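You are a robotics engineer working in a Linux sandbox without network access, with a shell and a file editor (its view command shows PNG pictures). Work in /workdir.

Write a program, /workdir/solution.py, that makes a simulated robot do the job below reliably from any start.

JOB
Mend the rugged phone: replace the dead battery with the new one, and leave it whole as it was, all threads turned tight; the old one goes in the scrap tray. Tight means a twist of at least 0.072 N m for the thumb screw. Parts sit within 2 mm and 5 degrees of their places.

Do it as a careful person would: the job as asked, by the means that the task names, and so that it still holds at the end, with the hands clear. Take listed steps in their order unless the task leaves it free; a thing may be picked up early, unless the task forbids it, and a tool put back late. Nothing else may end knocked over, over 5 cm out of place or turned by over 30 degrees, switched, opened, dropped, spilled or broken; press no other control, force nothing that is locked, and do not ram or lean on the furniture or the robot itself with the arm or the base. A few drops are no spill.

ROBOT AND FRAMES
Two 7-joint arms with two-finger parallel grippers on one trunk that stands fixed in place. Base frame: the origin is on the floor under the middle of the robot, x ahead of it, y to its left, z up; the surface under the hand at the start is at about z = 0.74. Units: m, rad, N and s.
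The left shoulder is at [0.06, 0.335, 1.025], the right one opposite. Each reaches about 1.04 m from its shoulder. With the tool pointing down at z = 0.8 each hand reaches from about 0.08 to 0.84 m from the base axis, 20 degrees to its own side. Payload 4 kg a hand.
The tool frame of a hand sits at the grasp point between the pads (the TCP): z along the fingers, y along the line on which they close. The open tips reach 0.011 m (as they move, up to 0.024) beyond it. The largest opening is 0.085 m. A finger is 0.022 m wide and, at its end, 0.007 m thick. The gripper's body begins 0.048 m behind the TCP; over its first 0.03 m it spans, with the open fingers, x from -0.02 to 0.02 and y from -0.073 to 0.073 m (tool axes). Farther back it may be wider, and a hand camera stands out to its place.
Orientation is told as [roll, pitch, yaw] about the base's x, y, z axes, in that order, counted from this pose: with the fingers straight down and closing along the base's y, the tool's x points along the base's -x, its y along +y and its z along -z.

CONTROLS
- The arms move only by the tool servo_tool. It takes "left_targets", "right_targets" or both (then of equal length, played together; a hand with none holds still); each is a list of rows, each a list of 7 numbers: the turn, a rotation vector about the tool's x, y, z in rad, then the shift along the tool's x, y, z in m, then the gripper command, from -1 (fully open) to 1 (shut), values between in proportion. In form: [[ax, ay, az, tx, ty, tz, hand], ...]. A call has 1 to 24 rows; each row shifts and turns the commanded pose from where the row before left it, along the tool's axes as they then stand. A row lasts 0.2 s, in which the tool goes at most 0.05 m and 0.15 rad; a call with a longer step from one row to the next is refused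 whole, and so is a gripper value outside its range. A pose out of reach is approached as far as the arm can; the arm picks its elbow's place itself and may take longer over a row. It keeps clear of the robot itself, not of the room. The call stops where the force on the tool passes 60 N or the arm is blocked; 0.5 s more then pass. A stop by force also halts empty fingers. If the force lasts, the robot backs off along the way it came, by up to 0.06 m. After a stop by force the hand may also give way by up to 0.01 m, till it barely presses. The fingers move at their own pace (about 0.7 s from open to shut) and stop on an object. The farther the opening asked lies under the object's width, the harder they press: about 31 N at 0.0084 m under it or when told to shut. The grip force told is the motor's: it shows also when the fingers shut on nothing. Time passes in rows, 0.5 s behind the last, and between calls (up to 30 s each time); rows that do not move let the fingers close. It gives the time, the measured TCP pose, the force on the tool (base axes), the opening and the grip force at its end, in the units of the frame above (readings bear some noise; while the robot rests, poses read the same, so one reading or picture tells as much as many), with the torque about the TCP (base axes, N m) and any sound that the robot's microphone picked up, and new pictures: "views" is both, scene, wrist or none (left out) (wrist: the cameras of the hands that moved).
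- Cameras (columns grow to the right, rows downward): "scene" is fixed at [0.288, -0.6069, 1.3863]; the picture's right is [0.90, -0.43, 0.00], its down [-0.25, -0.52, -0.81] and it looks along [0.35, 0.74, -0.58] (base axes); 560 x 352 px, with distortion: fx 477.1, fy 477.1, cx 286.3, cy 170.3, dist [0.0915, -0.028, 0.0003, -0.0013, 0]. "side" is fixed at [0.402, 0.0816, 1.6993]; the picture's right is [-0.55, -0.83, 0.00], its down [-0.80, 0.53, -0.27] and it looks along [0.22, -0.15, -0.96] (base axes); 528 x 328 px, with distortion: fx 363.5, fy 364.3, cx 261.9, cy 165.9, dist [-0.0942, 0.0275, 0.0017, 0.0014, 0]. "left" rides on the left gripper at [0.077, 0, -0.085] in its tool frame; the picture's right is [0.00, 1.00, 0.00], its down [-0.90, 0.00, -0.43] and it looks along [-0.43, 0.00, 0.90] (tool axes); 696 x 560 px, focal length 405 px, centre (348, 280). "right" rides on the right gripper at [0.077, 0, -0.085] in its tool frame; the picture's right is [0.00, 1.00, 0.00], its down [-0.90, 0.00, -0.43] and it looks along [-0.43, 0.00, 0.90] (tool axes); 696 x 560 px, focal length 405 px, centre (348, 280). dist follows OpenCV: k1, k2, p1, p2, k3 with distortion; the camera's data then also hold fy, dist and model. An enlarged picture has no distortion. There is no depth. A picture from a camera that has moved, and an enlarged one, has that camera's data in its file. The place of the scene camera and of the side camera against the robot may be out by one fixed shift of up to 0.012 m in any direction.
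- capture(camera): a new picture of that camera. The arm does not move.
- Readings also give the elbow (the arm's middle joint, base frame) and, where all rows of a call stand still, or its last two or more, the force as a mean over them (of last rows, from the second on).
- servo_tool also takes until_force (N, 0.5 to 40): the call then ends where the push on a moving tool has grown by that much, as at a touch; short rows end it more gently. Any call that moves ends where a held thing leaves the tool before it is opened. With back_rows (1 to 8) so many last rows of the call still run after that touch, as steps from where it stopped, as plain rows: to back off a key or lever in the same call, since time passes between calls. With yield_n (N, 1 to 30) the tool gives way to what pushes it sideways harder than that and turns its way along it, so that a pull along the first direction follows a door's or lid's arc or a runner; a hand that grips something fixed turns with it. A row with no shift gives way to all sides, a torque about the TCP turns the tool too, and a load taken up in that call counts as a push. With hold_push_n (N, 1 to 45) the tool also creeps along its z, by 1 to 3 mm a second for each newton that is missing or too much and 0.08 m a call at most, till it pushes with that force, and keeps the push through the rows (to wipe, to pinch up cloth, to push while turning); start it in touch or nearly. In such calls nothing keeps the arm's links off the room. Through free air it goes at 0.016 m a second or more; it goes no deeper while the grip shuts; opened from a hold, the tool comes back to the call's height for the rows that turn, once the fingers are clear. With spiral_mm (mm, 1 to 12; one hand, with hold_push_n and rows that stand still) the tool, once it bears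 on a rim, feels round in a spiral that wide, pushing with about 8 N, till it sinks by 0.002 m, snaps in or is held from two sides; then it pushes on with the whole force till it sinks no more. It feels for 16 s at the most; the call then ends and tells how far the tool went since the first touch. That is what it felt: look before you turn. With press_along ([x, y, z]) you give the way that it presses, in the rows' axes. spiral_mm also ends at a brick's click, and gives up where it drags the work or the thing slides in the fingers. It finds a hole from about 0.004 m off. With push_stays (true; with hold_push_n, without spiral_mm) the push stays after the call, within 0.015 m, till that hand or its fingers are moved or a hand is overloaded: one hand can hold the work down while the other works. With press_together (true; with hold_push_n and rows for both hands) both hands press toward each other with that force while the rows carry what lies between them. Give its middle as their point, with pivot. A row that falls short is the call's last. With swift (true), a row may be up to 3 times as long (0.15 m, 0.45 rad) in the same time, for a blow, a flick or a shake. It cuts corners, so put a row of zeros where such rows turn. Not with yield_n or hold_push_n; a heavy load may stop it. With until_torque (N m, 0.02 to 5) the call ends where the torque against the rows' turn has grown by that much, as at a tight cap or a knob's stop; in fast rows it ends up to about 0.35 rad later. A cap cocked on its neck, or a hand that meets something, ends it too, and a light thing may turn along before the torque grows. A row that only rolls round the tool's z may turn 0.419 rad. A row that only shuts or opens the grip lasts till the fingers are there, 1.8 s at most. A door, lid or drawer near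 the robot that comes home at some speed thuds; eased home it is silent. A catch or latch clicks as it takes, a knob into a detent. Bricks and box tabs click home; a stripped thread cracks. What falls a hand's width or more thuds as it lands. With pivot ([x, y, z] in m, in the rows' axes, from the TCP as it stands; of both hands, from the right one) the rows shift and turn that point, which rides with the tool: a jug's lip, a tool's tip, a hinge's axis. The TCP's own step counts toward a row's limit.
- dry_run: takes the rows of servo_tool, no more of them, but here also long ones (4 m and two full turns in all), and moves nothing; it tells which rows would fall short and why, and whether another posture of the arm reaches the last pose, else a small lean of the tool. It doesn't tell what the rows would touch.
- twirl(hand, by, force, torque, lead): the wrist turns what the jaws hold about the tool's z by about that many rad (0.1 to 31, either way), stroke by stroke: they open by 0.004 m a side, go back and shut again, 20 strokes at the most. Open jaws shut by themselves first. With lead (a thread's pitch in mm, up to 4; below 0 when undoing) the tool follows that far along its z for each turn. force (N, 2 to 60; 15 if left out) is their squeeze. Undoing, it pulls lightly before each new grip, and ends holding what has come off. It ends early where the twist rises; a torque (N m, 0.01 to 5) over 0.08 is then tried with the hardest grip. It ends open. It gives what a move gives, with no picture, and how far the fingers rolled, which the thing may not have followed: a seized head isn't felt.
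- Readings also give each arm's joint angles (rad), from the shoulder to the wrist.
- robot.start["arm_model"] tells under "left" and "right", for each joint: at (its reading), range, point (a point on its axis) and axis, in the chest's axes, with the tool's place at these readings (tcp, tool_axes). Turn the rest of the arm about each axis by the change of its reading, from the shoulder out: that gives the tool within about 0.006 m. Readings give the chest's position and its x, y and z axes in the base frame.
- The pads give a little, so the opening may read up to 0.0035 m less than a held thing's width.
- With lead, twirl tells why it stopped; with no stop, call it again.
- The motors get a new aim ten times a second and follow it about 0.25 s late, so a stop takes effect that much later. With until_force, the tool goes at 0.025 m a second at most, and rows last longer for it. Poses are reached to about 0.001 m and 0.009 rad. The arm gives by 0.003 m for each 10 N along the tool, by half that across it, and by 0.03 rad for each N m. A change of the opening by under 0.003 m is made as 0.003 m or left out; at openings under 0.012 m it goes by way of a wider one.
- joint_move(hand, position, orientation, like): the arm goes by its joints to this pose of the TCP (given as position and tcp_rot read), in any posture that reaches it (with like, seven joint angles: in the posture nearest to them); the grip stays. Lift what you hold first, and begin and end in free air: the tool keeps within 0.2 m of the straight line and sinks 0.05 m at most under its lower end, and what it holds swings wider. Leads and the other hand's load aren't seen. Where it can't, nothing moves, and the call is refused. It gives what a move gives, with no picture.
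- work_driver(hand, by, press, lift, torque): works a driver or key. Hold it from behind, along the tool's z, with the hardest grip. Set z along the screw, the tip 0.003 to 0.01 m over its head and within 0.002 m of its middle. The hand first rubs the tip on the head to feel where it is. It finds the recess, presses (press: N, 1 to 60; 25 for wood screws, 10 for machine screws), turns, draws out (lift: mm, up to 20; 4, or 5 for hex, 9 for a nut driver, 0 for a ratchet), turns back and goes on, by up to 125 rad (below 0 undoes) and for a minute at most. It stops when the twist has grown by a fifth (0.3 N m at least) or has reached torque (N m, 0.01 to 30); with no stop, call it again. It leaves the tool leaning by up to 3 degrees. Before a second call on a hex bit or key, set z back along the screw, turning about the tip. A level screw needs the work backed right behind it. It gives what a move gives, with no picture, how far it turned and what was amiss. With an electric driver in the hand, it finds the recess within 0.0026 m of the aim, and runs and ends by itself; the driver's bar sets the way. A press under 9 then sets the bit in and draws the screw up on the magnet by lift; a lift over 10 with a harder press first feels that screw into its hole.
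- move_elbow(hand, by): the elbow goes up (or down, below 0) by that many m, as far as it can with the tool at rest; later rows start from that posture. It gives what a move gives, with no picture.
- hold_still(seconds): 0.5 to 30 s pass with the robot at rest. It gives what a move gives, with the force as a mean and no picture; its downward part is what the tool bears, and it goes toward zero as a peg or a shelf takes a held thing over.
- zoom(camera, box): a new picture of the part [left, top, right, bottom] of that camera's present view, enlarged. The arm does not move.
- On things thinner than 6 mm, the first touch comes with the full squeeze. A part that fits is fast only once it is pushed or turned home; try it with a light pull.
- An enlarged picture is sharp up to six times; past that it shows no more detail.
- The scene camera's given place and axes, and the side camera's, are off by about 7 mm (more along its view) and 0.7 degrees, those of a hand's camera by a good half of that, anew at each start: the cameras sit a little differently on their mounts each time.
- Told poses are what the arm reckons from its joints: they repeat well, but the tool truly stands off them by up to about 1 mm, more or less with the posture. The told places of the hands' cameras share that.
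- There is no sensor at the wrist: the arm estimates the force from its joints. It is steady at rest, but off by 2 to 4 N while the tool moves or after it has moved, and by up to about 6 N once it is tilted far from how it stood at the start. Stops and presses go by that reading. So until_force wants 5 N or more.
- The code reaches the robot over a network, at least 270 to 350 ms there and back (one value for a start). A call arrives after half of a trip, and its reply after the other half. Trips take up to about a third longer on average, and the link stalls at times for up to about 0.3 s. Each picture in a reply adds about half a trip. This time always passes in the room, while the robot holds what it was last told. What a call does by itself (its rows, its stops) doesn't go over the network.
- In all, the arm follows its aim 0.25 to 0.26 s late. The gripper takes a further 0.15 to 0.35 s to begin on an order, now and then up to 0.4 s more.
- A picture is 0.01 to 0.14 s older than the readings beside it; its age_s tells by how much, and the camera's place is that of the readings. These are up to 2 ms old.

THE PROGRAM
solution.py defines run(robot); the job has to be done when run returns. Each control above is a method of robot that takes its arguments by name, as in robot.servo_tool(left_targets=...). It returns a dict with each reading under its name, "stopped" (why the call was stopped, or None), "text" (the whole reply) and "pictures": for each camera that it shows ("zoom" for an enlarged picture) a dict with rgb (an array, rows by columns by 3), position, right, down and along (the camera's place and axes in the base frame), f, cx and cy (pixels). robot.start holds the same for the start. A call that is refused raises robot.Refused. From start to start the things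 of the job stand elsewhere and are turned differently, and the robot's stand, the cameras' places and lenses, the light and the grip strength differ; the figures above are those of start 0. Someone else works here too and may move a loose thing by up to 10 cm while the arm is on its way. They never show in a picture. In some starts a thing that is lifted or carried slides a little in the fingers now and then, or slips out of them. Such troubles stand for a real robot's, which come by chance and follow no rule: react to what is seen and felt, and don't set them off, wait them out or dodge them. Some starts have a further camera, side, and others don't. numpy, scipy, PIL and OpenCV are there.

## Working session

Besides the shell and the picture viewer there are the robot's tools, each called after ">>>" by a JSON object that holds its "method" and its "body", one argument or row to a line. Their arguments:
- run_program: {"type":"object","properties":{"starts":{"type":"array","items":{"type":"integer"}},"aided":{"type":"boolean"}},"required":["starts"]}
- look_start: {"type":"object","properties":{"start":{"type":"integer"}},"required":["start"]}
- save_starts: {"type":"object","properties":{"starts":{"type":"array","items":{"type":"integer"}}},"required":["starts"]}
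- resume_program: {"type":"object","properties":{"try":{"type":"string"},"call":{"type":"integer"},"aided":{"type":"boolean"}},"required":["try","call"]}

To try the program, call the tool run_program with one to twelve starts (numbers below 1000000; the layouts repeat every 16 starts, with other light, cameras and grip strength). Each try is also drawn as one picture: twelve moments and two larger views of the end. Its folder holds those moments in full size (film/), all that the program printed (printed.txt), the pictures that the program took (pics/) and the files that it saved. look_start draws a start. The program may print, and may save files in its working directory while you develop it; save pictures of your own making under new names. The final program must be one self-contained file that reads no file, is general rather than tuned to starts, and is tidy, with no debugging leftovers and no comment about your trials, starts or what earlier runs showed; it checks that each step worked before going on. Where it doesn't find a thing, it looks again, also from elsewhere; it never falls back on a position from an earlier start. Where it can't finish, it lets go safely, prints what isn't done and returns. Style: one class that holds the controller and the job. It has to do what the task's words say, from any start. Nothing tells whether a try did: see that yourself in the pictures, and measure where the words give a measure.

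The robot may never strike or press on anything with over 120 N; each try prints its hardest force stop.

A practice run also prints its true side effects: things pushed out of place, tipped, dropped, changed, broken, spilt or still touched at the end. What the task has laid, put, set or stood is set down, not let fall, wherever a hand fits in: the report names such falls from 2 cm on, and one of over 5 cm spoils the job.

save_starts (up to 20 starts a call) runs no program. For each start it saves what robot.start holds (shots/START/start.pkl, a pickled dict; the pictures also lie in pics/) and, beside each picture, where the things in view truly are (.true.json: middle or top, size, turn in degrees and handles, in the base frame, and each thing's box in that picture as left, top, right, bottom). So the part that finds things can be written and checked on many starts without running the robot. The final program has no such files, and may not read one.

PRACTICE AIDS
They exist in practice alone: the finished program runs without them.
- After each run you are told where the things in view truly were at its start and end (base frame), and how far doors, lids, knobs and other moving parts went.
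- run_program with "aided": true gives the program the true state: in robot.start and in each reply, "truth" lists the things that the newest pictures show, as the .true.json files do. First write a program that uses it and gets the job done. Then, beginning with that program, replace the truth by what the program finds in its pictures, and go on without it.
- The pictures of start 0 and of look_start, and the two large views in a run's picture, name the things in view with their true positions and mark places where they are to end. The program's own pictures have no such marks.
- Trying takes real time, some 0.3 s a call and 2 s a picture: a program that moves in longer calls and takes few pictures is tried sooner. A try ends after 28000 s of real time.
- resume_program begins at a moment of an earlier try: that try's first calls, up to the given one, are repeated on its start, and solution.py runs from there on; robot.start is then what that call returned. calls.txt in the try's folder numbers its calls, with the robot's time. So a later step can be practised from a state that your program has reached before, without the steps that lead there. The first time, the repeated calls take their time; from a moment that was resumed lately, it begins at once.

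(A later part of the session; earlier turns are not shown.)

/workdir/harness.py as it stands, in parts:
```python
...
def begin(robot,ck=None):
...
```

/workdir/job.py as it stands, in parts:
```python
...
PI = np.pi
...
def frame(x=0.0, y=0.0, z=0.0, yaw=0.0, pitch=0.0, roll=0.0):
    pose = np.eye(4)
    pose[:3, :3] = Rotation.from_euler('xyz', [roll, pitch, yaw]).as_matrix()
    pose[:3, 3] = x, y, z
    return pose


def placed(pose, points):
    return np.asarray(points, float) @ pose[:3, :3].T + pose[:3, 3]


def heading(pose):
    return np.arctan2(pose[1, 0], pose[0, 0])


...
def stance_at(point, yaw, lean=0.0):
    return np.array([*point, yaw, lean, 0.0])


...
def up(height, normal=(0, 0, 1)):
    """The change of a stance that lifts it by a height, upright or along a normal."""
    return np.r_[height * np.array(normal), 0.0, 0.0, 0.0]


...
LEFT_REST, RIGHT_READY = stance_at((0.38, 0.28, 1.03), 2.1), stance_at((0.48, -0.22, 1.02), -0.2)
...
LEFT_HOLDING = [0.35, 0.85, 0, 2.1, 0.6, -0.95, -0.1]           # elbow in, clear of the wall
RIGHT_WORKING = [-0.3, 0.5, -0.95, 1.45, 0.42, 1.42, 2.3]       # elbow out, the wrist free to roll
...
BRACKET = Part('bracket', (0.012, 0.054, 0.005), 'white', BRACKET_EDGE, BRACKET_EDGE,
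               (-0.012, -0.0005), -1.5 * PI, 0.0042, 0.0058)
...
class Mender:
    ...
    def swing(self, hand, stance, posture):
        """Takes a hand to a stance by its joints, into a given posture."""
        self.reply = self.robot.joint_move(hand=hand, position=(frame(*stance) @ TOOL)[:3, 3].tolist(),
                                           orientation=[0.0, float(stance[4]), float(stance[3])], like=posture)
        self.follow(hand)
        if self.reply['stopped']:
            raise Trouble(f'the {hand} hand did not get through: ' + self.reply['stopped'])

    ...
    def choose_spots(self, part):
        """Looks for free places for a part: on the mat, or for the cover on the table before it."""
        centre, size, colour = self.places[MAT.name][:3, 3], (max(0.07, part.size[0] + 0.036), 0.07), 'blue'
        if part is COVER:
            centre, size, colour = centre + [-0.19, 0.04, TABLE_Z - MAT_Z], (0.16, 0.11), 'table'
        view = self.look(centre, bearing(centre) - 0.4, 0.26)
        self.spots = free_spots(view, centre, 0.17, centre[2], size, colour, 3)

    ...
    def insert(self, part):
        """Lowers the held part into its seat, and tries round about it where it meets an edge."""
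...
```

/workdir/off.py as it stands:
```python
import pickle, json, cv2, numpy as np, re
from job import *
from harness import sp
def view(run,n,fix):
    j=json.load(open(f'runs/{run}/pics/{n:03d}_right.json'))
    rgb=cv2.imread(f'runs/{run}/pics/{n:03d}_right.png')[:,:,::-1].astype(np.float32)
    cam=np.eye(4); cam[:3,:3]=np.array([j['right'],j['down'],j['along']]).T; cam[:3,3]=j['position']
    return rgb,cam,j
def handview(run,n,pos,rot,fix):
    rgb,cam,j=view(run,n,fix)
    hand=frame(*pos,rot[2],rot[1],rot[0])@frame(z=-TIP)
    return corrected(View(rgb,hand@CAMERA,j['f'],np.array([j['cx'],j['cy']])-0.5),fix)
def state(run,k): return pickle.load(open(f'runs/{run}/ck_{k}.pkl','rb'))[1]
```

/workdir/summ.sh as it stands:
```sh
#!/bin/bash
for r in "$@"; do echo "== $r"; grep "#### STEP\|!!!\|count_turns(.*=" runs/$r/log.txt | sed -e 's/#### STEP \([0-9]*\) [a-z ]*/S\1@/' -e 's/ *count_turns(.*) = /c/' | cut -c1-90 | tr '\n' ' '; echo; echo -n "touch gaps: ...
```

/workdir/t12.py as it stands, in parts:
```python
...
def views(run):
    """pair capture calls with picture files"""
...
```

```bash
cd /workdir; bash summ.sh $(ls runs | grep ^048); awk '/#### STEP 4 /,/#### STEP 6 /' runs/048_start136/log.txt | grep -v "match(\|spot(" | tail -75 | cut -c1-260 | head -50
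```

```text
== 048_start128
S0@0.0 S1@9.2 S2@67.9 c0.0000 c4.8494 S3@245.2 c0.0000 c5.1431 S4@352.3 S5@386.9 S6@434.0 S7@469.6 S8@522.8 S9@563.0 S10@601.2 !!! Trouble: the bracket has slid in the fingers. S11@673.5 S12@707.0 c4.5920 c0.3070 S13@883.9 c5.1419 c-0.0008 
touch gaps: | S4 6.3 0.1 | S5 0.8 0.6 -0.1 | S6 3.0 -0.0 | S7 0.4 0.0 | S8 0.4 0.6 | S9 0.1 1.2 | S10 0.3 1.3 0.5 1.3 | S11 0.1 0.1 | S12 
offsets: 0.1 -0.0 0.4 0.4 0.1 -0.0 0.3 0.4 0.3 -0.9 0.5 0.0 0.0 -0.0 
heard: pop'] heard: pop'] heard: snap'] heard: snap'] 
== 048_start129
S0@0.0 S1@10.0 S2@65.8 c0.0000 c5.0000 S3@183.5 c0.0000 c5.0001 S4@290.8 S5@325.6 S6@375.3 S7@411.5 S8@469.4 S9@512.6 S10@553.5 S11@593.6 S12@628.5 c5.1430 c-0.2856 S13@751.1 c4.8571 c0.2856 
touch gaps: | S4 6.2 -0.4 | S5 -0.2 0.4 0.0 | S6 3.2 -0.3 | S7 0.2 0.1 | S8 -0.0 0.2 | S9 0.6 1.6 | S10 0.1 1.3 | S11 0.5 0.5 | S12 
offsets: 0.1 0.1 0.2 -0.1 -0.1 -0.0 0.1 0.3 0.5 0.0 -0.0 -0.0 
heard: pop'] heard: pop'] heard: snap'] heard: snap'] 
== 048_start131
S0@0.0 S1@9.9 S2@64.2 c0.0000 c4.5715 S3@180.1 c0.0000 c5.0004 S4@287.2 S5@322.5 S6@370.9 S7@406.2 S8@463.2 !!! Trouble: the new battery slipped out of the fingers. S9@572.2 S10@611.9 S11@651.9 !!! Trouble: the cover slipped out of the fingers. S12@723.9 c4.5714 c0.0000 S13@836.2 c5.4286 c0.7143 !!! Trouble: a screw has not gone down. c1.0001 c0.5722 
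touch gaps: | S4 6.1 -0.2 | S5 -0.3 -0.1 -0.1 | S6 2.9 -0.2 | S7 0.2 0.0 | S8 0.6 0.9 -0.5 0.7 0.5 | S9 0.2 1.0 | S10 0.1 1.4 | S11 0.1 0.4 0.3 | S12 
offsets: -0.4 -0.0 -0.1 -0.0 0.0 1.0 0.8 -0.0 0.7 -0.0 -0.4 -0.0 0.2 0.2 -0.0 
heard: pop'] heard: pop'] heard: snap'] heard: snap'] 
== 048_start132
S0@0.0 S1@23.1 S2@80.6 c0.0000 c4.7284 S3@274.3 c0.0000 c5.1429 S4@388.2 S5@424.5 S6@474.2 S7@513.0 S8@572.2 S9@621.0 S10@662.8 S11@715.5 S12@751.5 c5.1429 c0.0140 S13@955.3 c5.4283 c0.4287 
touch gaps: | S4 6.3 0.2 | S5 -0.3 0.2 -0.2 | S6 2.8 -0.4 | S7 0.2 -0.0 | S8 -0.0 0.2 | S9 0.5 1.2 | S10 0.3 5.2 4.9 1.1 | S11 0.2 0.6 | S12 
offsets: 0.3 0.3 0.6 0.5 -0.2 -0.0 0.6 0.3 0.8 -0.0 0.3 -0.0 
heard: pop'] heard: pop'] heard: snap'] heard: snap'] 
== 048_start136
S0@0.0 S1@10.0 S2@63.4 c0.0000 c4.7143 S3@173.5 c0.0000 c5.1429 S4@277.8 S5@311.5 !!! Trouble: it found no way there; nothing moved. S6@365.2 !!! Trouble: the connector was not found. S7@501.8 !!! Trouble: the open phone was not seen in its jig. !!! Trouble: the open phone was not seen in its jig. !!! Trouble: the open phone was not seen in its jig. !!! Trouble: the open phone was not seen in its jig. !!! Trouble: the open phone was not seen in its jig. 
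touch gaps: | S4 6.2 -0.2 | S5 0.1 23.3 21.5 9.5 | S6 17.1 8.2 | S7 
offsets: 0.1 0.3 
heard: pop'] 
== 048_start137
S0@0.0 S1@9.8 S2@65.2 c0.0000 c5.8774 S3@238.7 c0.0000 c5.1429 S4@347.7 S5@382.3 S6@432.2 S7@468.4 S8@526.0 S9@569.5 S10@636.8 S11@708.0 S12@743.2 c5.4457 c0.2914 S13@939.3 c3.9964 c-0.1464 
touch gaps: | S4 7.2 -0.3 | S5 0.5 1.0 0.2 | S6 3.8 0.1 | S7 0.5 -0.1 | S8 0.7 0.8 | S9 0.1 2.6 2.8 2.7 2.5 2.6 2.6 | S10 1.0 2.5 2.7 7.1 2.7 6.9 2.6 | S11 0.7 0.5 | S12 
offsets: 0.2 1.0 0.8 0.1 -0.1 -0.0 -0.3 0.0 0.0 0.2 0.0 0.0 -0.9 0.0 
heard: pop'] heard: pop'] heard: snap'] heard: snap'] 
== 048_start139
S0@0.0 S1@9.8 S2@66.8 c0.0000 c5.1430 S3@258.9 c0.0000 c4.7150 S4@369.9 S5@405.8 S6@454.4 S7@491.4 S8@549.2 !!! Trouble: the new battery slipped out of the fingers. S9@626.6 S10@667.4 S11@707.1 !!! Trouble: the cover slipped out of the fingers. S12@778.9 c5.1427 c0.3130 S13@981.2 c4.9996 c-0.1429 
touch gaps: | S4 6.2 -0.4 | S5 0.1 0.3 -0.4 | S6 3.1 -0.3 | S7 0.6 0.1 | S8 0.6 -0.2 0.4 | S9 0.6 1.1 | S10 0.8 1.7 | S11 0.7 0.3 0.3 | S12 
offsets: 0.7 0.9 0.6 0.5 -0.1 0.2 -0.0 0.5 0.3 0.9 0.0 0.1 0.3 0.0 
heard: pop'] heard: pop'] heard: snap'] heard: snap'] 
== 048_start143
S0@0.0 S1@9.9 S2@72.5 c0.0000 c5.4102 S3@259.3 c0.0000 c5.0003 S4@369.4 S5@404.5 S6@454.9 S7@491.9 !!! Trouble: the dead battery slipped out of the fingers. !!! Trouble: the dead battery slipped out of the fingers. S8@598.4 !!! Trouble: the new battery slipped out of the fingers. !!! Trouble: the new battery slipped out of the fingers. !!! Trouble: the new battery did not go into its place. S9@843.3 S10@883.1 S11@923.9 S12@958.5 c5.5663 c0.5527 S13@1179.0 c5.1429 c0.1432 
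touch gaps: | S4 6.3 -0.0 | S5 1.2 0.4 0.8 | S6 3.1 0.0 | S7 0.6 0.4 | S8 7.3 0.5 -0.1 -2.5 13.4 13.4 13.5 13.3 13.3 13.5 13.1 13.4 13.2 13.2 13.3 13.1 13.2 13.4 13.3 13.3 13.3 13.3 9.2 0.0 0.2 0.4 | S9 0.3 1.2 | S10 0.5 1.6 | S11 0.6 0.4 | S12 
offsets: 0.1 -0.0 -0.0 0.2 0.4 0.8 0.3 2.8 -0.0 -0.0 -0.0 -0.0 -0.0 -0.0 -0.2 -0.0 0.5 0.0 1.2 0.0 0.2 -0.0 
heard: pop'] heard: pop'] heard: snap'] heard: snap'] 
== 048_start18
S0@0.0 S1@10.3 S2@69.8 c0.0000 c5.4766 S3@261.6 c0.0000 c5.1431 S4@371.6 S5@406.3 S6@455.6 S7@492.5 S8@550.2 !!! Trouble: the new battery slipped out of the fingers. !!! Trouble: the new battery could not be gripped. !!! Trouble: the new battery could not be gripped. !!! Trouble: the new battery could not be gripped. !!! Trouble: the new battery could not be gripped. 
touch gaps: | S4 6.6 -0.1 | S5 0.5 0.3 -0.2 | S6 3.3 -0.3 | S7 0.1 -0.2 | S8 12.6 12.4 0.8 0.3 0.4 8.9 7.2 4.6 6.7 10.0 7.5 8.7 6.6 6.3 6.5 9.4 8.2 8.2 6.9 5.0 6.7 9.3 7.5 7.8 6.2 6.1 7.2 8.2 7.0 
offsets: 0.4 0.3 0.3 0.3 1.1 0.1 
heard: pop'] heard: pop'] 
== 048_start23
S0@0.0 S1@8.9 S2@70.7 c0.0000 c4.7155 S3@185.3 c0.0000 c5.2852 S4@289.8 S5@324.0 S6@370.9 S7@405.2 S8@460.4 S9@540.5 S10@578.9 S11@616.8 S12@650.5 c4.7145 c-0.5711 S13@760.4 c4.7129 c0.1415 
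touch gaps: | S4 6.5 -0.4 | S5 0.2 0.1 -0.1 | S6 3.2 -0.2 | S7 0.4 0.2 | S8 0.4 0.5 0.0 0.3 | S9 0.8 1.9 | S10 0.6 1.4 | S11 0.4 0.4 | S12 
offsets: 0.4 0.2 -0.2 0.1 -0.2 -0.1 -0.0 -0.1 0.4 0.3 -0.0 -0.1 -0.0 
heard: pop'] heard: pop'] heard: snap'] heard: snap'] 
== 048_start26
S0@0.0 S1@9.5 S2@72.4 c0.0000 c4.7144 S3@188.1 c0.0000 c5.2849 S4@295.6 S5@330.4 S6@379.1 S7@415.3 S8@473.7 S9@533.8 S10@573.5 S11@612.6 S12@647.5 c4.7143 c0.7139 !!! Trouble: a screw has not gone down. c0.4282 S13@783.1 c6.1420 c0.7134 !!! Trouble: a screw has not gone down. c0.7138 c0.5704 
touch gaps: | S4 6.2 0.0 | S5 0.7 0.1 -0.2 | S6 3.3 -0.0 | S7 0.2 -0.3 | S8 0.5 0.5 0.8 | S9 -0.1 1.8 | S10 0.0 1.2 | S11 0.4 0.4 | S12 
offsets: 0.4 0.2 0.4 0.6 0.2 -0.0 0.1 0.0 0.5 0.0 0.2 -0.0 
heard: pop'] heard: pop'] heard: snap'] heard: snap'] 
== 048_start30
S0@0.0 S1@9.9 S2@69.2 c0.0000 c4.8572 S3@186.3 c0.0000 c5.1430 S4@292.3 S5@327.6 S6@375.4 S7@411.4 S8@469.5 S9@516.8 S10@557.7 S11@597.5 S12@632.7 c4.8574 c-0.2863 S13@748.2 c5.5709 c0.4280 
touch gaps: | S4 6.2 -0.5 | S5 -0.8 0.0 0.8 | S6 3.2 0.1 | S7 0.3 0.0 | S8 0.3 0.3 | S9 -0.0 1.2 | S10 -0.1 1.2 | S11 0.3 0.4 | S12 
offsets: -0.2 0.0 -0.3 0.2 0.4 -0.0 -0.1 0.3 0.5 -0.0 -0.1 -0.0 
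heard: pop'] heard: pop'] heard: snap'] heard: snap'] 
      [90] r1  t=307.4 p=[0.4461, -0.2351, 0.7655] e=[ 0.8  0.1 -0. ] r=[0.002, 0.0, -3.138] F=[-0.1, -3.0, 1.2] Tz=0.11 w=0.0668 g=0.1   
      [91] r5  t=309.2 p=[0.446, -0.2355, 0.7773] e=[ 0.7 -0.3 -0.2] r=[0.001, 0.0, -3.136] F=[1.2, -2.1, -1.8] Tz=-0.08 w=0.0668 g=0.0   
  >find(cover)
  >measure(cover, (0.4456,-0.2351,0.7509)y0.2t0.1)
      [92] r7  t=311.5 p=[0.4405, -0.2357, 0.8161] e=[ 0.3 -0.5  0.2] r=[0.002, 0.0, -3.139] F=[0.0, -2.2, 0.2] Tz=0.09 w=0.0852 g=0.1   
      [93] capture
    measure(cover, (0.4456,-0.2351,0.7509)y0.2t0.1) = (0.4460,-0.2351,0.7509)y0.2t0.1
    find(cover) = (0.4460,-0.2351,0.7509)y0.2t0.1
=== checkpoint 4 call 93 t=311.5
#### STEP 5 take off the bracket 311.5
  >remove(bracket)
  >choose_spots(bracket)
      [94] r12  t=315.9 p=[0.5966, -0.2614, 0.9196] e=[ 0.7 -0.   0.4] r=[0.003, 0.0, -0.295] F=[-0.8, -2.8, 0.4] Tz=-0.06 w=0.0852 g=0.0   
      [95] capture
    free_spots(view, [ 0.6409 -0.2752  0.7442], 0.1700, 0.7442, [0.0700, 0.0700], blu) = [[ 0.6529 -0.2812  0.7442], [ 0.5929 -0.3012  0.7442], [ 0.6609 -0.2212  0.7442]] cpu0.1
  >hold_phone()
  >swing(left, [ 0.5757 -0.0431  0.8592  2.2503  1.0472  0.    ], [0.3500, 0.85)
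!!! Trouble: it found no way there; nothing moved.
  >let_go()
  >release()
      [96] r1  t=317.8 p=[0.5964, -0.2612, 0.9194] e=[-0.2  0.2 -0.2] r=[0.003, 0.0, -0.295] F=[-0.9, -2.8, 0.4] Tz=-0.07 w=0.0852 g=0.1   
      [97] r5  t=319.6 p=[0.5963, -0.2612, 0.9316] e=[-0.3  0.2  0. ] r=[0.003, 0.0, -0.295] F=[-0.3, -1.9, -1.9] Tz=-0.17 w=0.0852 g=0.1   
  >remove(bracket)
  >choose_spots(bracket)
      [98] r4  t=321.2 p=[0.5955, -0.2612, 0.919] e=[-0.4  0.2 -0.2] r=[-0.002, -0.002, -0.299] F=[0.7, -2.0, -0.3] Tz=0.05 w=0.0852 g=0.0   
      [99] capture
    free_spots(view, [ 0.6409 -0.2752  0.7442], 0.1700, 0.7442, [0.0700, 0.0700], blu) = [[ 0.6529 -0.2792  0.7442], [ 0.5929 -0.3012  0.7442], [ 0.6609 -0.2192  0.7442]] cpu0.1
  >hold_phone()
  >shift(bracket)
  >find(bracket)
  >measure(bracket, (0.6072,-0.0698,0.7692)y0.0t0.0)
      [100] r14  t=327.1 p=[0.6075, -0.0643, 0.8337] e=[ 0.3  0.1 -0.5] r=[0.002, 0.002, 1.569] F=[-0.3, -2.1, -0.1] Tz=0.01 w=0.0852 g=0.1   
      [101] capture
    measure(bracket, (0.6072,-0.0698,0.7692)y0.0t0.0) = (0.6070,-0.0696,0.7692)y0.0t0.0
    find(bracket) = (0.6070,-0.0696,0.7692)y0.0t0.0
  >take(bracket, (0.6070,-0.0696,0.7692)y0.0t0.0, -4.7124, 0)
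      [102] r4  t=329.8 p=[0.6068, -0.0694, 0.8] e=[-0.2  0.2  0.1] r=[0.002, 0.002, 1.569] F=[0.3, -1.9, -0.6] Tz=-0.06 w=0.0216 g=0.0   
      [103] r12 {'until_force': 6} t=332.6 p=[0.6068, -0.0695, 0.7881] e=[-0.1  0.   9.2] r=[0.002, 0.002, 1.569] F=[-0.9, -1.2, 0.9] Tz=0.12 w=0.0212 g=0.0  row 10 (right hand): FORCE; the commanded pose now lies on the row's line, as far along as the tool go
    touch([ 0.607  -0.0696  0.764 ], [0. 0. 1.]) = 0.0001
      [104] r2  t=333.8 p=[0.6069, -0.0694, 0.7891] e=[-0.1  0.2  0. ] r=[0.002, 0.0, 1.569] F=[0.2, -1.3, -0.2] Tz=0.02 w=0.0216 g=0.1   
      [105] r1  t=335.2 p=[0.6069, -0.0694, 0.7892] e=[-0.1  0.2  0.1] r=[0.002, 0.0, 1.569] F=[0.2, -1.2, 0.1] Tz=0.03 w=0.012 g=33.2   
  >lift(bracket, (0.6070,-0.0696,0.7692)y0.0t0.0, (0.0000,0.0000,0.0000)y90.0t)
  >load_offset()
      [106] capture
    load_offset() = 0.0003
      [107] r6  t=337.7 p=[0.6067, -0.0694, 0.7959] e=[-0.3  0.2 -1.2] r=[0.004, 0.0, 1.571] F=[1.4, -0.4, -3.9] Tz=-0.13 w=0.012 g=33.3   
    take(bracket, (0.6070,-0.0696,0.7692)y0.0t0.0, -4.7124, 0) = True
  >put_down()
      [108] r11  t=340.7 p=[0.6526, -0.2793, 0.8125] e=[-0.3 -0.  -0.2] r=[-0.004, 0.007, 1.569] F=[-0.3, -0.9, -3.0] Tz=-0.01 w=0.012 g=33.1   
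      [109] r2  t=341.9 p=[0.653, -0.2803, 0.7908] e=[ 0.  -1.   7.6] r=[-0.005, -0.002, 1.568] F=[-3.7, -2.2, 9.9] Tz=0.12 w=0.012 g=33.4   
```

View /workdir/runs/048_start18/film.png

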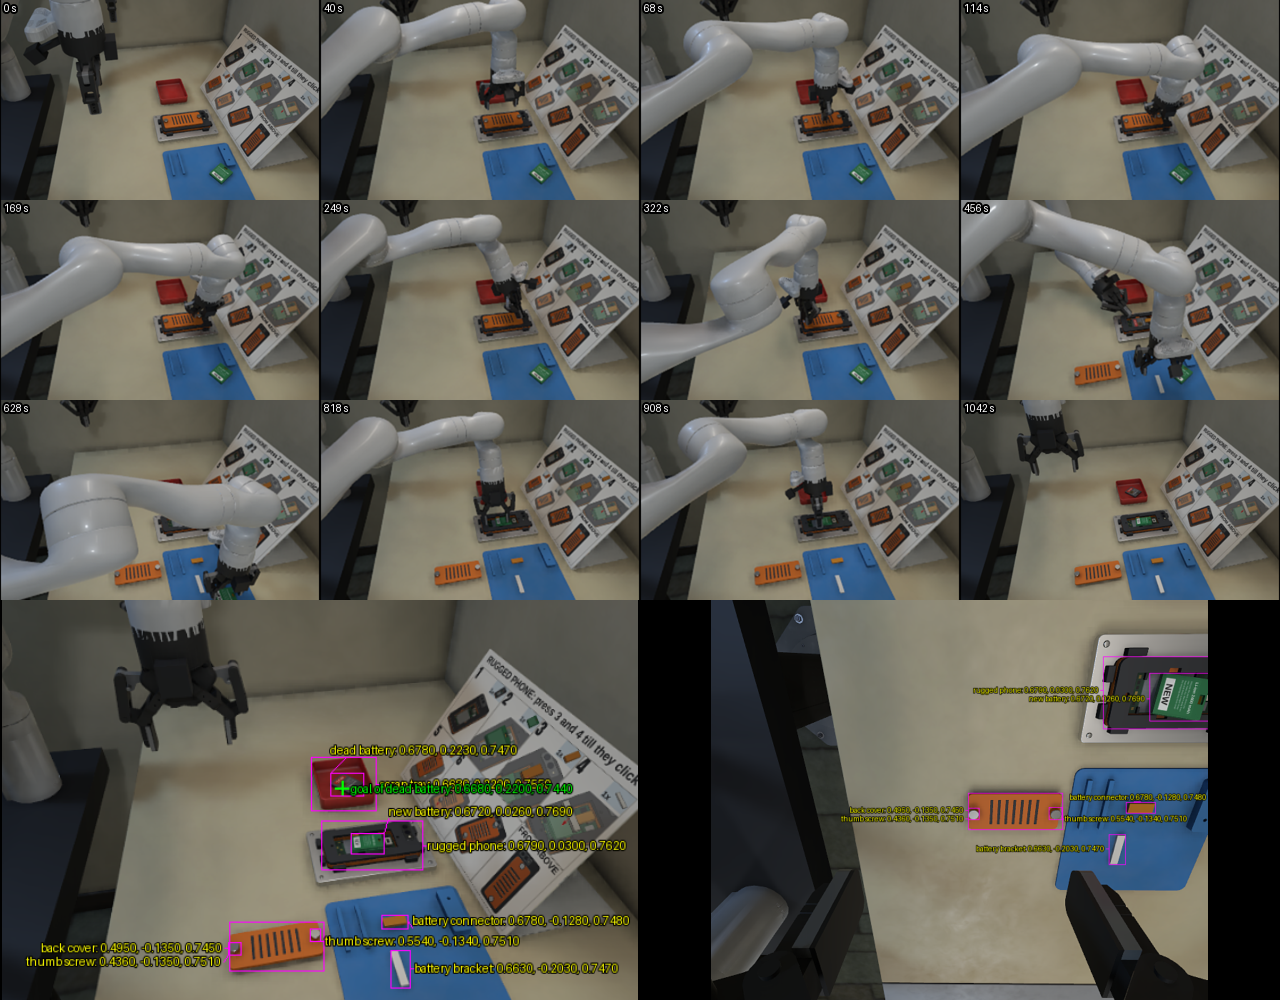

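```bash
cd /workdir; awk '/slipped out/,0' runs/048_start18/log.txt | grep -v "match(\|spot(\|>find\|>measure\|  find(" | cut -c1-200 | head -64; cat > pic.py <<'E'
import sys
from t12 import *
run=sys.argv[1]; V=views(run); ims=[V[int(c)]().rgb[::-1,::-1,::-1] for c in sys.argv[2:]]
if len(ims)>1 and len(ims)%2: ims.append(ims[0]*0)
cv2.imwrite('v.png',(ims[0] if len(ims)==1 else np.vstack([np.hstack(ims[i:i+2]) for i in range(0,len(ims),2)])).astype(np.uint8))
E
```

```text
!!! Trouble: the new battery slipped out of the fingers.
  >let_go()
  >release()
      [232] r1  t=641.4 p=[0.6627, 0.0301, 0.8122] e=[ 0.  -0.1 -0.2] r=[0.005, -0.004, -1.569] F=[-0.1, -0.8, -0.1] Tz=0.04 w=0.0531 g=0.1   
      [233] r5  t=643.3 p=[0.6623, 0.0297, 0.8246] e=[-0.3 -0.5  0.2] r=[0.005, -0.004, -1.569] F=[-1.5, 0.1, 0.0] Tz=-0.16 w=0.0531 g=0.0   
  >install(new battery)
  >seek(new battery, [0.6628 0.0301    nan])
  >free_phone()
      [234] r6  t=645.3 p=[0.6617, 0.0241, 0.829] e=[0.2 0.  0.1] r=[0.005, -0.004, -1.569] F=[-1.0, 0.1, 0.0] Tz=-0.06 w=0.0851 g=0.2   
      [235] capture
    recognise(view, new battery, (0.6615,0.0294,0.7639)y0.3t0.0, 0.0500) = (0.6710,0.0292,0.7721)y-2.2t15.2 cpu4.3
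    measure(new battery, (0.6615,0.0294,0.7639)y0.3t0.0) = (0.6710,0.0292,0.7721)y-2.2t15.2
    seek(new battery, [0.6628 0.0301    nan]) = (0.6710,0.0292,0.7721)y-2.2t15.2
  >fetch(new battery)
      [236] r4  t=651.8 p=[0.6677, 0.0227, 0.8372] e=[-0.7  0.3  0. ] r=[-0.002, -0.002, -1.613] F=[-0.3, 0.3, 0.3] Tz=-0.02 w=0.0851 g=0.0   
      [237] capture
    recognise(view, new battery, (0.6710,0.0292,0.7721)y-2.2t15.2, 0.0500) = (0.6708,0.0294,0.7718)y-2.3t15.8 cpu0.5
    measure(new battery, (0.6710,0.0292,0.7721)y-2.2t15.2) = (0.6708,0.0294,0.7718)y-2.3t15.8
  >choose_spots(new battery)
      [238] r8  t=655.8 p=[0.6478, -0.1689, 0.9192] e=[-0.1 -0.6  0.2] r=[0.001, 0.004, -0.155] F=[-0.3, -0.6, 0.5] Tz=0.1 w=0.0851 g=0.1   
      [239] capture
    free_spots(view, [ 0.6944 -0.1756  0.744 ], 0.1700, 0.7440, [0.0900, 0.0700], blu) = [[ 0.7204 -0.2036  0.744 ], [ 0.6944 -0.3276  0.744 ], [ 0.8444 -0.2216  0.744 ]] cpu0.1
  >shift(new battery)
      [240] r8  t=659.2 p=[0.6682, 0.0225, 0.8367] e=[-0.1 -0.1 -0.1] r=[0.004, -0.004, -1.611] F=[-1.3, 0.6, 1.8] Tz=-0.03 w=0.0851 g=0.0   
      [241] capture
    recognise(view, new battery, (0.6708,0.0294,0.7718)y-2.3t15.8, 0.0500) = (0.6710,0.0292,0.7719)y-2.2t15.4 cpu0.5
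    measure(new battery, (0.6708,0.0294,0.7718)y-2.3t15.8) = (0.6710,0.0292,0.7719)y-2.2t15.4
  >take(new battery, (0.6710,0.0292,0.7719)y-2.2t15.4, -1.5708, 0)
      [242] r4  t=661.9 p=[0.648, 0.0189, 0.8161] e=[ 0.3 -0.2  0.2] r=[0.093, -0.25, -1.63] F=[-1.1, 0.3, 0.5] Tz=0.03 w=0.0634 g=0.0   
      [243] r8 {'until_force': 8} t=664.4 p=[0.65, 0.0205, 0.7957] e=[ 0.5  0.1 -0.2] r=[0.093, -0.25, -1.63] F=[-1.1, 1.9, 1.0] Tz=0.02 w=0.0634 g=0.0   
      [244] r12 {'until_force': 6} t=666.2 p=[0.65, 0.0194, 0.7934] e=[-1.1  4.2 17.4] r=[0.091, -0.248, -1.63] F=[-2.4, 0.8, 0.8] Tz=0.16 w=0.0634 g=0.1  row 5 (right hand): FORCE; the commanded pose
      [245] r10 {'until_force': 6} t=668.0 p=[0.65, 0.0193, 0.7933] e=[-1.1  4.2 17.4] r=[0.089, -0.244, -1.63] F=[-0.4, 0.2, 1.0] Tz=0.03 w=0.0634 g=0.5  row 5 (right hand): FORCE; the commanded pose
    touch([0.6721 0.0258 0.7593], [-0.0781  0.2537  0.9641]) = 0.0089
      [246] r5  t=669.8 p=[0.6496, 0.0194, 0.8051] e=[ 0.5  0.1 -0.1] r=[0.091, -0.253, -1.63] F=[0.3, -0.1, 0.6] Tz=-0.17 w=0.0634 g=0.0   
    take(new battery, (0.6710,0.0292,0.7719)y-2.2t15.4, -1.5708, 0) = False
      [247] r6  t=671.9 p=[0.6689, 0.0226, 0.8368] e=[ 0.5  0.2 -0.1] r=[0.001, 0.0, -1.609] F=[0.2, 1.3, 0.6] Tz=0.09 w=0.0851 g=0.2   
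      [248] capture
    recognise(view, new battery, (0.6710,0.0292,0.7719)y-2.2t15.4, 0.0500) = (0.6710,0.0294,0.7720)y-2.3t15.6 cpu0.3
    measure(new battery, (0.6710,0.0292,0.7719)y-2.2t15.4) = (0.6710,0.0294,0.7720)y-2.3t15.6
  >take(new battery, (0.6710,0.0294,0.7720)y-2.3t15.6, 0.0000, 0)
      [249] r7  t=675.6 p=[0.6459, 0.0181, 0.8183] e=[ 0.2 -0.3  0.5] r=[-0.255, -0.086, -0.044] F=[-0.5, 0.4, 0.4] Tz=0.0 w=0.0541 g=0.1   
      [250] r9 {'until_force': 8} t=678.2 p=[0.6473, 0.0193, 0.7967] e=[-0.3 -0.5 -1.1] r=[-0.255, -0.086, -0.044] F=[-0.8, 0.5, 1.7] Tz=0.13 w=0.0541 g=0.1   
      [251] r12 {'until_force': 6} t=680.6 p=[0.6485, 0.0185, 0.7937] e=[-0.6  4.  15.4] r=[-0.249, -0.087, -0.04] F=[-0.4, 1.1, 0.7] Tz=0.0 w=0.0545 g=0.0  row 8 (right hand): FORCE; the commanded po
      [252] r9 {'until_force': 6} t=682.2 p=[0.6487, 0.019, 0.7938] e=[-0.4  4.4 15.5] r=[-0.257, -0.089, -0.04] F=[-1.4, -0.6, 2.2] Tz=-0.01 w=0.0541 g=0.1  row 4 (right hand): FORCE; the commanded p
    touch([0.6719 0.0265 0.7612], [-0.0743  0.2577  0.9634]) = 0.0072
      [253] r5  t=684.1 p=[0.6477, 0.0186, 0.8052] e=[ 0.1  0.2 -0.4] r=[-0.258, -0.089, -0.04] F=[0.2, 0.1, -0.8] Tz=-0.11 w=0.0541 g=0.0   
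    take(new battery, (0.6710,0.0294,0.7720)y-2.3t15.6, 0.0000, 0) = False
      [254] r9  t=687.1 p=[0.6685, 0.0222, 0.8364] e=[ 0.1 -0.4 -0.6] r=[-0.002, 0.002, -1.613] F=[-0.3, 1.5, 1.4] Tz=-0.01 w=0.0851 g=0.0   
      [255] capture
    recognise(view, new battery, (0.6710,0.0294,0.7720)y-2.3t15.6, 0.0500) = (0.6718,0.0291,0.7722)y-2.7t15.6 cpu0.4
    measure(new battery, (0.6710,0.0294,0.7720)y-2.3t15.6) = (0.6718,0.0291,0.7722)y-2.7t15.6
  >take(new battery, (0.6718,0.0291,0.7722)y-2.7t15.6, -1.5708, 0.0080)
      [256] r4  t=689.7 p=[0.6497, 0.0131, 0.8185] e=[-0.3 -0.1  0.4] r=[0.091, -0.251, -1.641] F=[0.2, 1.3, -0.3] Tz=-0.01 w=0.0634 g=0.1   
      [257] r8 {'until_force': 8} t=692.1 p=[0.6519, 0.0148, 0.7972] e=[ 0.   0.2 -0.9] r=[0.091, -0.251, -1.641] F=[0.4, 1.4, 0.4] Tz=0.07 w=0.0634 g=0.0   
      [258] r12 {'until_force': 6} t=694.8 p=[0.6537, 0.013, 0.7914] e=[ 0.2  3.8 13.4] r=[0.103, -0.246, -1.642] F=[-0.8, -0.2, 2.9] Tz=0.06 w=0.0634 g=0.1  row 9 (right hand): FORCE; the commanded p
      [259] r8 {'until_force': 6} t=696.9 p=[0.6545, 0.013, 0.7912] e=[ 1.1  3.8 13.2] r=[0.108, -0.248, -1.641] F=[-0.4, -0.3, 2.4] Tz=-0.05 w=0.0634 g=0.6  row 6 (right hand): FORCE; the commanded p
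    touch([0.6722 0.018  0.7615], [-0.0754  0.2578  0.9632]) = 0.0046
      [260] r5  t=698.7 p=[0.6526, 0.0124, 0.8021] e=[ 0.2 -0.4 -1.1] r=[0.092, -0.253, -1.644] F=[-0.1, 0.3, 0.7] Tz=-0.09 w=0.0634 g=0.1   
    take(new battery, (0.6718,0.0291,0.7722)y-2.7t15.6, -1.5708, 0.0080) = False
      [261] r6  t=700.7 p=[0.6688, 0.0223, 0.8361] e=[ 0.2  0.3 -1. ] r=[0.002, 0.0, -1.621] F=[-0.7, 0.2, 0.7] Tz=0.02 w=0.0851 g=0.0   
      [262] capture
    recognise(view, new battery, (0.6718,0.0291,0.7722)y-2.7t15.6, 0.0500) = (0.6713,0.0290,0.7720)y-3.8t15.6 cpu0.4
    measure(new battery, (0.6718,0.0291,0.7722)y-2.7t15.6) = (0.6713,0.0290,0.7720)y-3.8t15.6
  >take(new battery, (0.6713,0.0290,0.7720)y-3.8t15.6, 0.0000, 0.0080)
```

```bash
cd /workdir; python3 pic.py 048_start18 237 262; awk '/#### STEP 8/,/slipped out/' runs/048_start18/log.txt | tail -12 | cut -c1-250;  grep "take(new battery.*= \|touch(" runs/048_start18/log.txt | tail -24 | cut -c1-120
```

```text
      [227] r4  t=632.5 p=[0.7202, -0.2518, 0.767] e=[ 0.5 -0.2  0.3] r=[0.005, -0.004, -1.569] F=[-0.3, 1.0, 1.4] Tz=0.12 w=0.0634 g=0.0   
      [228] r1  t=634.1 p=[0.7201, -0.2518, 0.7668] e=[ 0.4 -0.2  0.1] r=[0.005, -0.004, -1.569] F=[0.4, 0.7, 0.8] Tz=0.13 w=0.0541 g=35.0   
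  >lift(new battery, (0.7197,-0.2516,0.7513)y0.2t0.0, (0.0000,0.0000,0.0000)y-)
  >load_offset()
      [229] capture
    load_offset() = 0.0001
      [230] r6  t=636.7 p=[0.7202, -0.2517, 0.7745] e=[ 0.5 -0.1 -0.2] r=[0.005, -0.004, -1.569] F=[-0.7, 2.9, 0.1] Tz=0.0 w=0.0541 g=35.1   
    take(new battery, (0.7197,-0.2517,0.7510)y0.2t0.4, -1.5708) = True
  >insert(new battery)
      [231] r13  t=640.0 p=[0.6627, 0.0302, 0.8124] e=[ 1.2  0.9 -0.1] r=[0.005, -0.004, -1.569] F=[-0.3, -0.8, -0.1] Tz=0.04 w=0.0452 g=0.0  row 13 (right hand): the held thing left the tool; the commanded pose is now the measured one 
  >lose_load()
!!! Trouble: the new battery slipped out of the fingers.
    touch([0.6723 0.025  0.7595], [-0.0691  0.257   0.9639]) = 0.0082
    take(new battery, (0.6714,0.0284,0.7722)y-4.8t15.4, -1.5708, 0) = False
    touch([0.6717 0.0254 0.7613], [-0.0641  0.2607  0.9633]) = 0.0069
    take(new battery, (0.6710,0.0283,0.7720)y-5.0t15.6, 0.0000, 0) = False
    touch([0.6714 0.017  0.7615], [-0.0704  0.2575  0.9637]) = 0.0050
    take(new battery, (0.6714,0.0281,0.7721)y-5.0t15.5, -1.5708, 0.0080) = False
    touch([0.6797 0.0239 0.762 ], [-0.0584  0.2589  0.9641]) = 0.0067
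    take(new battery, (0.6711,0.0276,0.7720)y-6.5t15.4, 0.0000, 0.0080) = False
    touch([0.6737 0.0314 0.7576], [-0.0632  0.2604  0.9634]) = 0.0093
    take(new battery, (0.6718,0.0271,0.7723)y-6.6t15.5, -1.5708, -0.0080) = False
    touch([0.6647 0.0256 0.7609], [-0.0642  0.2603  0.9634]) = 0.0075
    take(new battery, (0.6719,0.0276,0.7724)y-6.5t15.6, 0.0000, -0.0080) = False
    touch([0.6728 0.0241 0.7596], [-0.0632  0.26    0.9635]) = 0.0078
    take(new battery, (0.6719,0.0275,0.7722)y-6.6t15.5, -1.5708, 0) = False
    touch([0.6726 0.0249 0.7616], [-0.0675  0.2584  0.9637]) = 0.0062
    take(new battery, (0.6718,0.0277,0.7724)y-6.6t15.5, 0.0000, 0) = False
    touch([0.6723 0.0163 0.7614], [-0.0614  0.2642  0.9625]) = 0.0061
    take(new battery, (0.6726,0.0274,0.7720)y-6.9t15.7, -1.5708, 0.0080) = False
    touch([0.6802 0.023  0.7622], [-0.0606  0.2641  0.9626]) = 0.0072
    take(new battery, (0.6716,0.0270,0.7722)y-7.7t15.7, 0.0000, 0.0080) = False
    touch([0.6741 0.0313 0.7581], [-0.0582  0.2591  0.9641]) = 0.0082
    take(new battery, (0.6721,0.0270,0.7727)y-8.1t15.4, -1.5708, -0.0080) = False
    touch([0.665  0.025  0.7607], [-0.0587  0.2662  0.9621]) = 0.0070
    take(new battery, (0.6722,0.0269,0.7722)y-8.1t15.8, 0.0000, -0.0080) = False
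```

View /workdir/v.png

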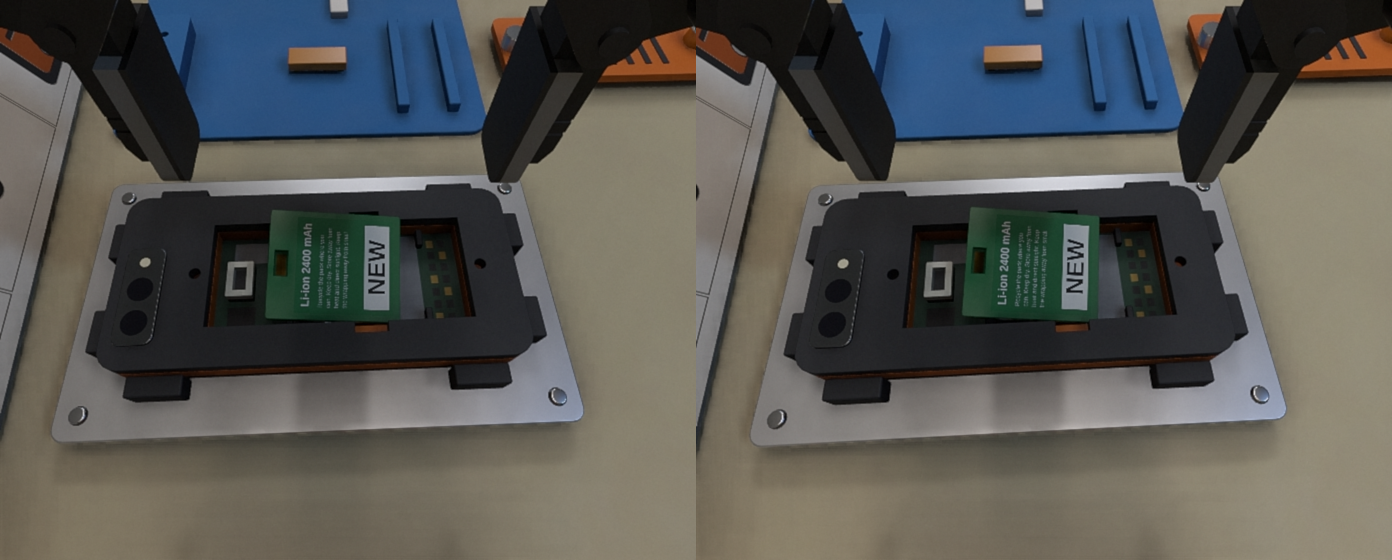

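```bash
cd /workdir; awk '/#### STEP 7/,/#### STEP 9/' runs/048_start143/log.txt | grep -v "match(\|spot(\|>find\|>measure\|  find(\|load_offset\|capture\|0.013[0-9]$\|^      \[.*[^l]$" | cut -c1-190 | head -90; grep -h "hold_push_n" runs/048_*/log.txt | sed 's/.*F=/F=/' | cut -c1-60
```

```text
#### STEP 7 scrap the dead battery 491.9
  >scrap_battery()
  >free_phone()
  >swing(left, [0.38 0.28 1.03 2.1  0.   0.  ], [0.2000, 0.1000, 0, 1.8000 ..7])
    find_area(scrap tray, 0.7564) = (0.6786,0.2238,0.7564)y0.0t0.0
    measure_phone(-1.5708) = view
  >fetch(dead battery)
    measure(dead battery, (0.6606,0.0298,0.7633)y-0.0t0.0) = (0.6607,0.0298,0.7633)y0.5t0.0
  >take(dead battery, (0.6607,0.0298,0.7633)y0.5t0.0, -1.5708)
    touch([0.6607 0.0298 0.7502], [0. 0. 1.]) = 0.0006
  >lift(dead battery, (0.6607,0.0298,0.7633)y0.5t0.0, (0.0000,0.0000,0.0000)y-)
  >ease_out((0.6607,0.0298,0.7633)y0.5t0.0)
  >hole_spacing()
    hole_spacing() = 0.1185
  >hole_spacing()
    hole_spacing() = 0.1186
    ease_out((0.6607,0.0298,0.7633)y0.5t0.0) = True
    take(dead battery, (0.6607,0.0298,0.7633)y0.5t0.0, -1.5708) = True
  >lose_load()
!!! Trouble: the dead battery slipped out of the fingers.
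  >let_go()
  >release()
  >scrap_battery()
  >free_phone()
    find_area(scrap tray, 0.7564) = (0.6776,0.2248,0.7564)y0.0t0.0
  >scrapped((0.6776,0.2248,0.7564)y0.0t0.0)
  >seek(dead battery, [0.6659 0.0851    nan])
  >free_phone()
    recognise(view, dead battery, (0.6659,0.0851,0.7504)y0.4t0.0, 0.2000) = (0.8944,0.0950,0.7257)y-9.3t27.9 cpu6.9
    recognise(view, dead battery, (0.6687,0.0297,0.7729)y0.4t0.0, 0.1200) = (0.6608,0.0300,0.7633)y-0.2t0.6 cpu0.4
    recognise(view, dead battery, (0.6608,0.0300,0.7633)y-0.2t0.6, 0.0500) = (0.6604,0.0298,0.7637)y-0.3t0.0 cpu6.6
    seek(dead battery, [0.6659 0.0851    nan]) = (0.6604,0.0298,0.7637)y-0.3t0.0
    scrapped((0.6776,0.2248,0.7564)y0.0t0.0) = False
  >fetch(dead battery)
    measure(dead battery, (0.6604,0.0298,0.7637)y-0.3t0.0) = (0.6605,0.0297,0.7637)y-0.3t0.0
  >take(dead battery, (0.6605,0.0297,0.7637)y-0.3t0.0, -1.5708)
    touch([0.6605 0.0297 0.7502], [ 0. -0.  1.]) = 0.0004
  >lift(dead battery, (0.6605,0.0297,0.7633)y-0.3t0.0, (0.0000,0.0000,0.0000)y)
  >ease_out((0.6605,0.0297,0.7633)y-0.3t0.0)
  >hole_spacing()
    hole_spacing() = 0.1188
  >hole_spacing()
    hole_spacing() = 0.1187
    ease_out((0.6605,0.0297,0.7633)y-0.3t0.0) = True
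    take(dead battery, (0.6605,0.0297,0.7637)y-0.3t0.0, -1.5708) = True
  >lose_load()
!!! Trouble: the dead battery slipped out of the fingers.
  >let_go()
  >release()
  >scrap_battery()
  >free_phone()
    find_area(scrap tray, 0.7564) = (0.6786,0.2258,0.7564)y0.0t0.0
  >scrapped((0.6786,0.2258,0.7564)y0.0t0.0)
    scrapped((0.6786,0.2258,0.7564)y0.0t0.0) = True
=== checkpoint 7 call 207 t=598.4
#### STEP 8 put in the new battery 598.4
  >install(new battery)
  >seek(new battery, [ 0.6901 -0.1794     nan])
  >free_phone()
    recognise(view, new battery, (0.6901,-0.1794,0.7504)y0.4t0.0, 0.2000) = (0.6638,-0.1762,0.7505)y-1.8t0.0 cpu2.4
    recognise(view, new battery, (0.6638,-0.1762,0.7505)y-1.8t0.0, 0.0500) = (0.6640,-0.1763,0.7506)y-1.8t0.0 cpu0.1
    seek(new battery, [ 0.6901 -0.1794     nan]) = (0.6640,-0.1763,0.7506)y-1.8t0.0
    measure_phone(-1.5708) = view
  >fetch(new battery)
    measure(new battery, (0.6640,-0.1763,0.7506)y-1.8t0.0) = (0.6636,-0.1764,0.7506)y-2.0t0.0
  >take(new battery, (0.6636,-0.1764,0.7506)y-2.0t0.0, -1.5708)
    touch([ 0.6636 -0.1764  0.7375], [ 0. -0.  1.]) = 0.0073
    take(new battery, (0.6636,-0.1764,0.7506)y-2.0t0.0, -1.5708) = False
    recognise(view, new battery, (0.6636,-0.1764,0.7506)y-2.0t0.0, 0.0500) = (0.7002,-0.1272,0.7502)y-2.3t0.0 cpu0.6
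    measure(new battery, (0.6636,-0.1764,0.7506)y-2.0t0.0) = (0.7002,-0.1272,0.7502)y-2.3t0.0
  >take(new battery, (0.7002,-0.1272,0.7502)y-2.3t0.0, -1.5708)
    touch([ 0.7002 -0.1272  0.7371], [ 0. -0.  1.]) = 0.0005
  >lift(new battery, (0.7002,-0.1270,0.7507)y-2.3t0.0, (0.0000,0.0000,0.0000)y)
  >lose_load()
!!! Trouble: the new battery slipped out of the fingers.
  >let_go()
  >release()
  >install(new battery)
  >seek(new battery, [ 0.7006 -0.1274     nan])
  >free_phone()
    recognise(view, new battery, (0.7006,-0.1274,0.7504)y0.4t0.0, 0.2000) = (0.7007,-0.1270,0.7504)y-2.3t0.0 cpu0.2
    recognise(view, new battery, (0.7007,-0.1270,0.7504)y-2.3t0.0, 0.0500) = (0.7008,-0.1276,0.7506)y-2.2t0.0 cpu0.1
    seek(new battery, [ 0.7006 -0.1274     nan]) = (0.7008,-0.1276,0.7506)y-2.2t0.0
    measure_phone(-1.5708) = view
  >fetch(new battery)
    measure(new battery, (0.7008,-0.1276,0.7506)y-2.2t0.0) = (0.7003,-0.1273,0.7506)y-2.3t0.0
  >take(new battery, (0.7003,-0.1273,0.7506)y-2.3t0.0, -1.5708)
    touch([ 0.7003 -0.1273  0.7375], [ 0. -0.  1.]) = -0.0001
  >lift(new battery, (0.7003,-0.1273,0.7505)y-2.3t0.0, (0.0000,0.0000,0.0000)y)
    take(new battery, (0.7003,-0.1273,0.7506)y-2.3t0.0, -1.5708) = True
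F=[-10.6, 8.3, 25.4] Tz=0.29 w=0.0 g=27.5 elb=[0.4092, 0.257
F=[-11.0, 7.7, 26.6] Tz=0.56 w=0.0 g=21.5 elb=[0.4049, 0.242
F=[-10.3, 9.2, 29.7] Tz=-0.32 w=0.0 g=33.0 elb=[0.3679, 0.15
F=[-11.4, 7.5, 28.8] Tz=0.26 w=0.0 g=21.0 elb=[0.4107, 0.234
F=[-11.1, 7.3, 28.8] Tz=-0.12 w=0.0 g=32.3 elb=[0.4121, 0.28
F=[-12.3, 7.8, 27.9] Tz=-0.06 w=0.0 g=26.9 elb=[0.4029, 0.20
F=[-9.4, 11.5, 27.8] Tz=-0.32 w=0.0 g=22.8 elb=[0.4151, 0.29
F=[-10.5, 10.5, 29.5] Tz=-0.39 w=0.0 g=33.4 elb=[0.4142, 0.2
F=[-10.0, 5.2, 28.9] Tz=0.23 w=0.0 g=32.4 elb=[0.4011, 0.237
F=[-11.1, 6.0, 32.7] Tz=0.05 w=0.0 g=19.2 elb=[0.4021, 0.24,
F=[-6.4, 6.2, 31.3] Tz=-0.41 w=0.0 g=26.6 elb=[0.4029, 0.241
```

```bash
cd /workdir; cat > solution.py <<'E'
import sys; sys.path.insert(0,'/workdir')
import harness, numpy as np
from job import *
def run(robot):
    m=harness.begin(robot,'/workdir/runs/048_start136/ck_4.pkl')
    print(robot.start['right_joint angles'],robot.start['right_elbow'],robot.start['left_joint angles'],robot.start['left_position'])
    m.choose_spots(BRACKET)
    print(m.reply['right_joint angles'],m.reply['right_elbow'])
    yaw, lean = heading(m.phone) + 2.25, PI / 3
    on_rim = stance_at(placed(m.phone, [-0.047, 0.031, 0]) - 0.011 * frame(yaw=yaw, pitch=lean)[:3, 0], yaw, lean)
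    for k in range(4):
        if k==2: m.swing('right', RIGHT_READY, RIGHT_WORKING)
        try:
            m.swing('left', on_rim + up(0.08), LEFT_HOLDING); print(k,'ok',m.reply['left_joint angles'],m.reply['clock']); break
        except robot.Refused as e: print(k,e)
E
```

```text
(no output)
```

>>> {"method": "resume_program", "body": {
  "try": "048_start136",
  "call": 93,
  "aided": true
}}

```text
start 136: the program ran to its end; ended at 324 s after 4 calls; force stops 0; side effects: none; picture: runs/049_start136/film.png
truly, at the start (base frame, m): new battery middle [0.589, -0.229, 0.753], turned -102.0 degrees; back cover middle [0.619, -0.07, 0.769], turned -90.0 degrees; thumb screw middle [0.56, -0.07, 0.775], turned -90.0 degrees; thumb screw middle [0.678, -0.07, 0.775], turned -90.0 degrees; fix scrap top [0.618, 0.12, 0.744], turned -90.0 degrees; scrap tray middle [0.618, 0.12, 0.755], turned -90.0 degrees; rugged phone middle [0.628, -0.07, 0.762], turned -90.0 degrees
truly, at the end (base frame, m): new battery middle [0.589, -0.229, 0.753], turned -102.0 degrees; back cover middle [0.446, -0.235, 0.745], turned -90.0 degrees; battery connector middle [0.647, -0.07, 0.765], turned -90.0 degrees; battery bracket middle [0.607, -0.07, 0.767], turned -90.0 degrees; thumb screw middle [0.387, -0.235, 0.751], turned -9.0 degrees; thumb screw middle [0.505, -0.235, 0.751], turned -12.0 degrees; dead battery middle [0.611, -0.07, 0.76], turned -90.0 degrees; fix scrap top [0.618, 0.12, 0.744], turned -90.0 degrees; rugged phone middle [0.628, -0.07, 0.762], turned -90.0 degrees; scrap tray middle [0.618, 0.12, 0.755], turned -90.0 degrees; leaflet middle [0.869, -0.015, 0.873], turned -88.0 degrees
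[0.841, 0.677, 0.88, 2.032, -0.745, 0.789, 0.494] [0.2441, -0.136, 1.3501] [0.068, 0.051, -0.089, 1.782, 0.007, 1.309, 0.883] [0.38, 0.2799, 1.0541]
[-0.4, 0.935, -1.15, 1.326, 0.843, 1.393, 2.128] [0.3649, -0.4689, 1.2789]
0 it found no way there; nothing moved
1 ok [0.389, 0.761, -0.038, 2.138, 0.55, -0.822, -0.113] 324.0
```

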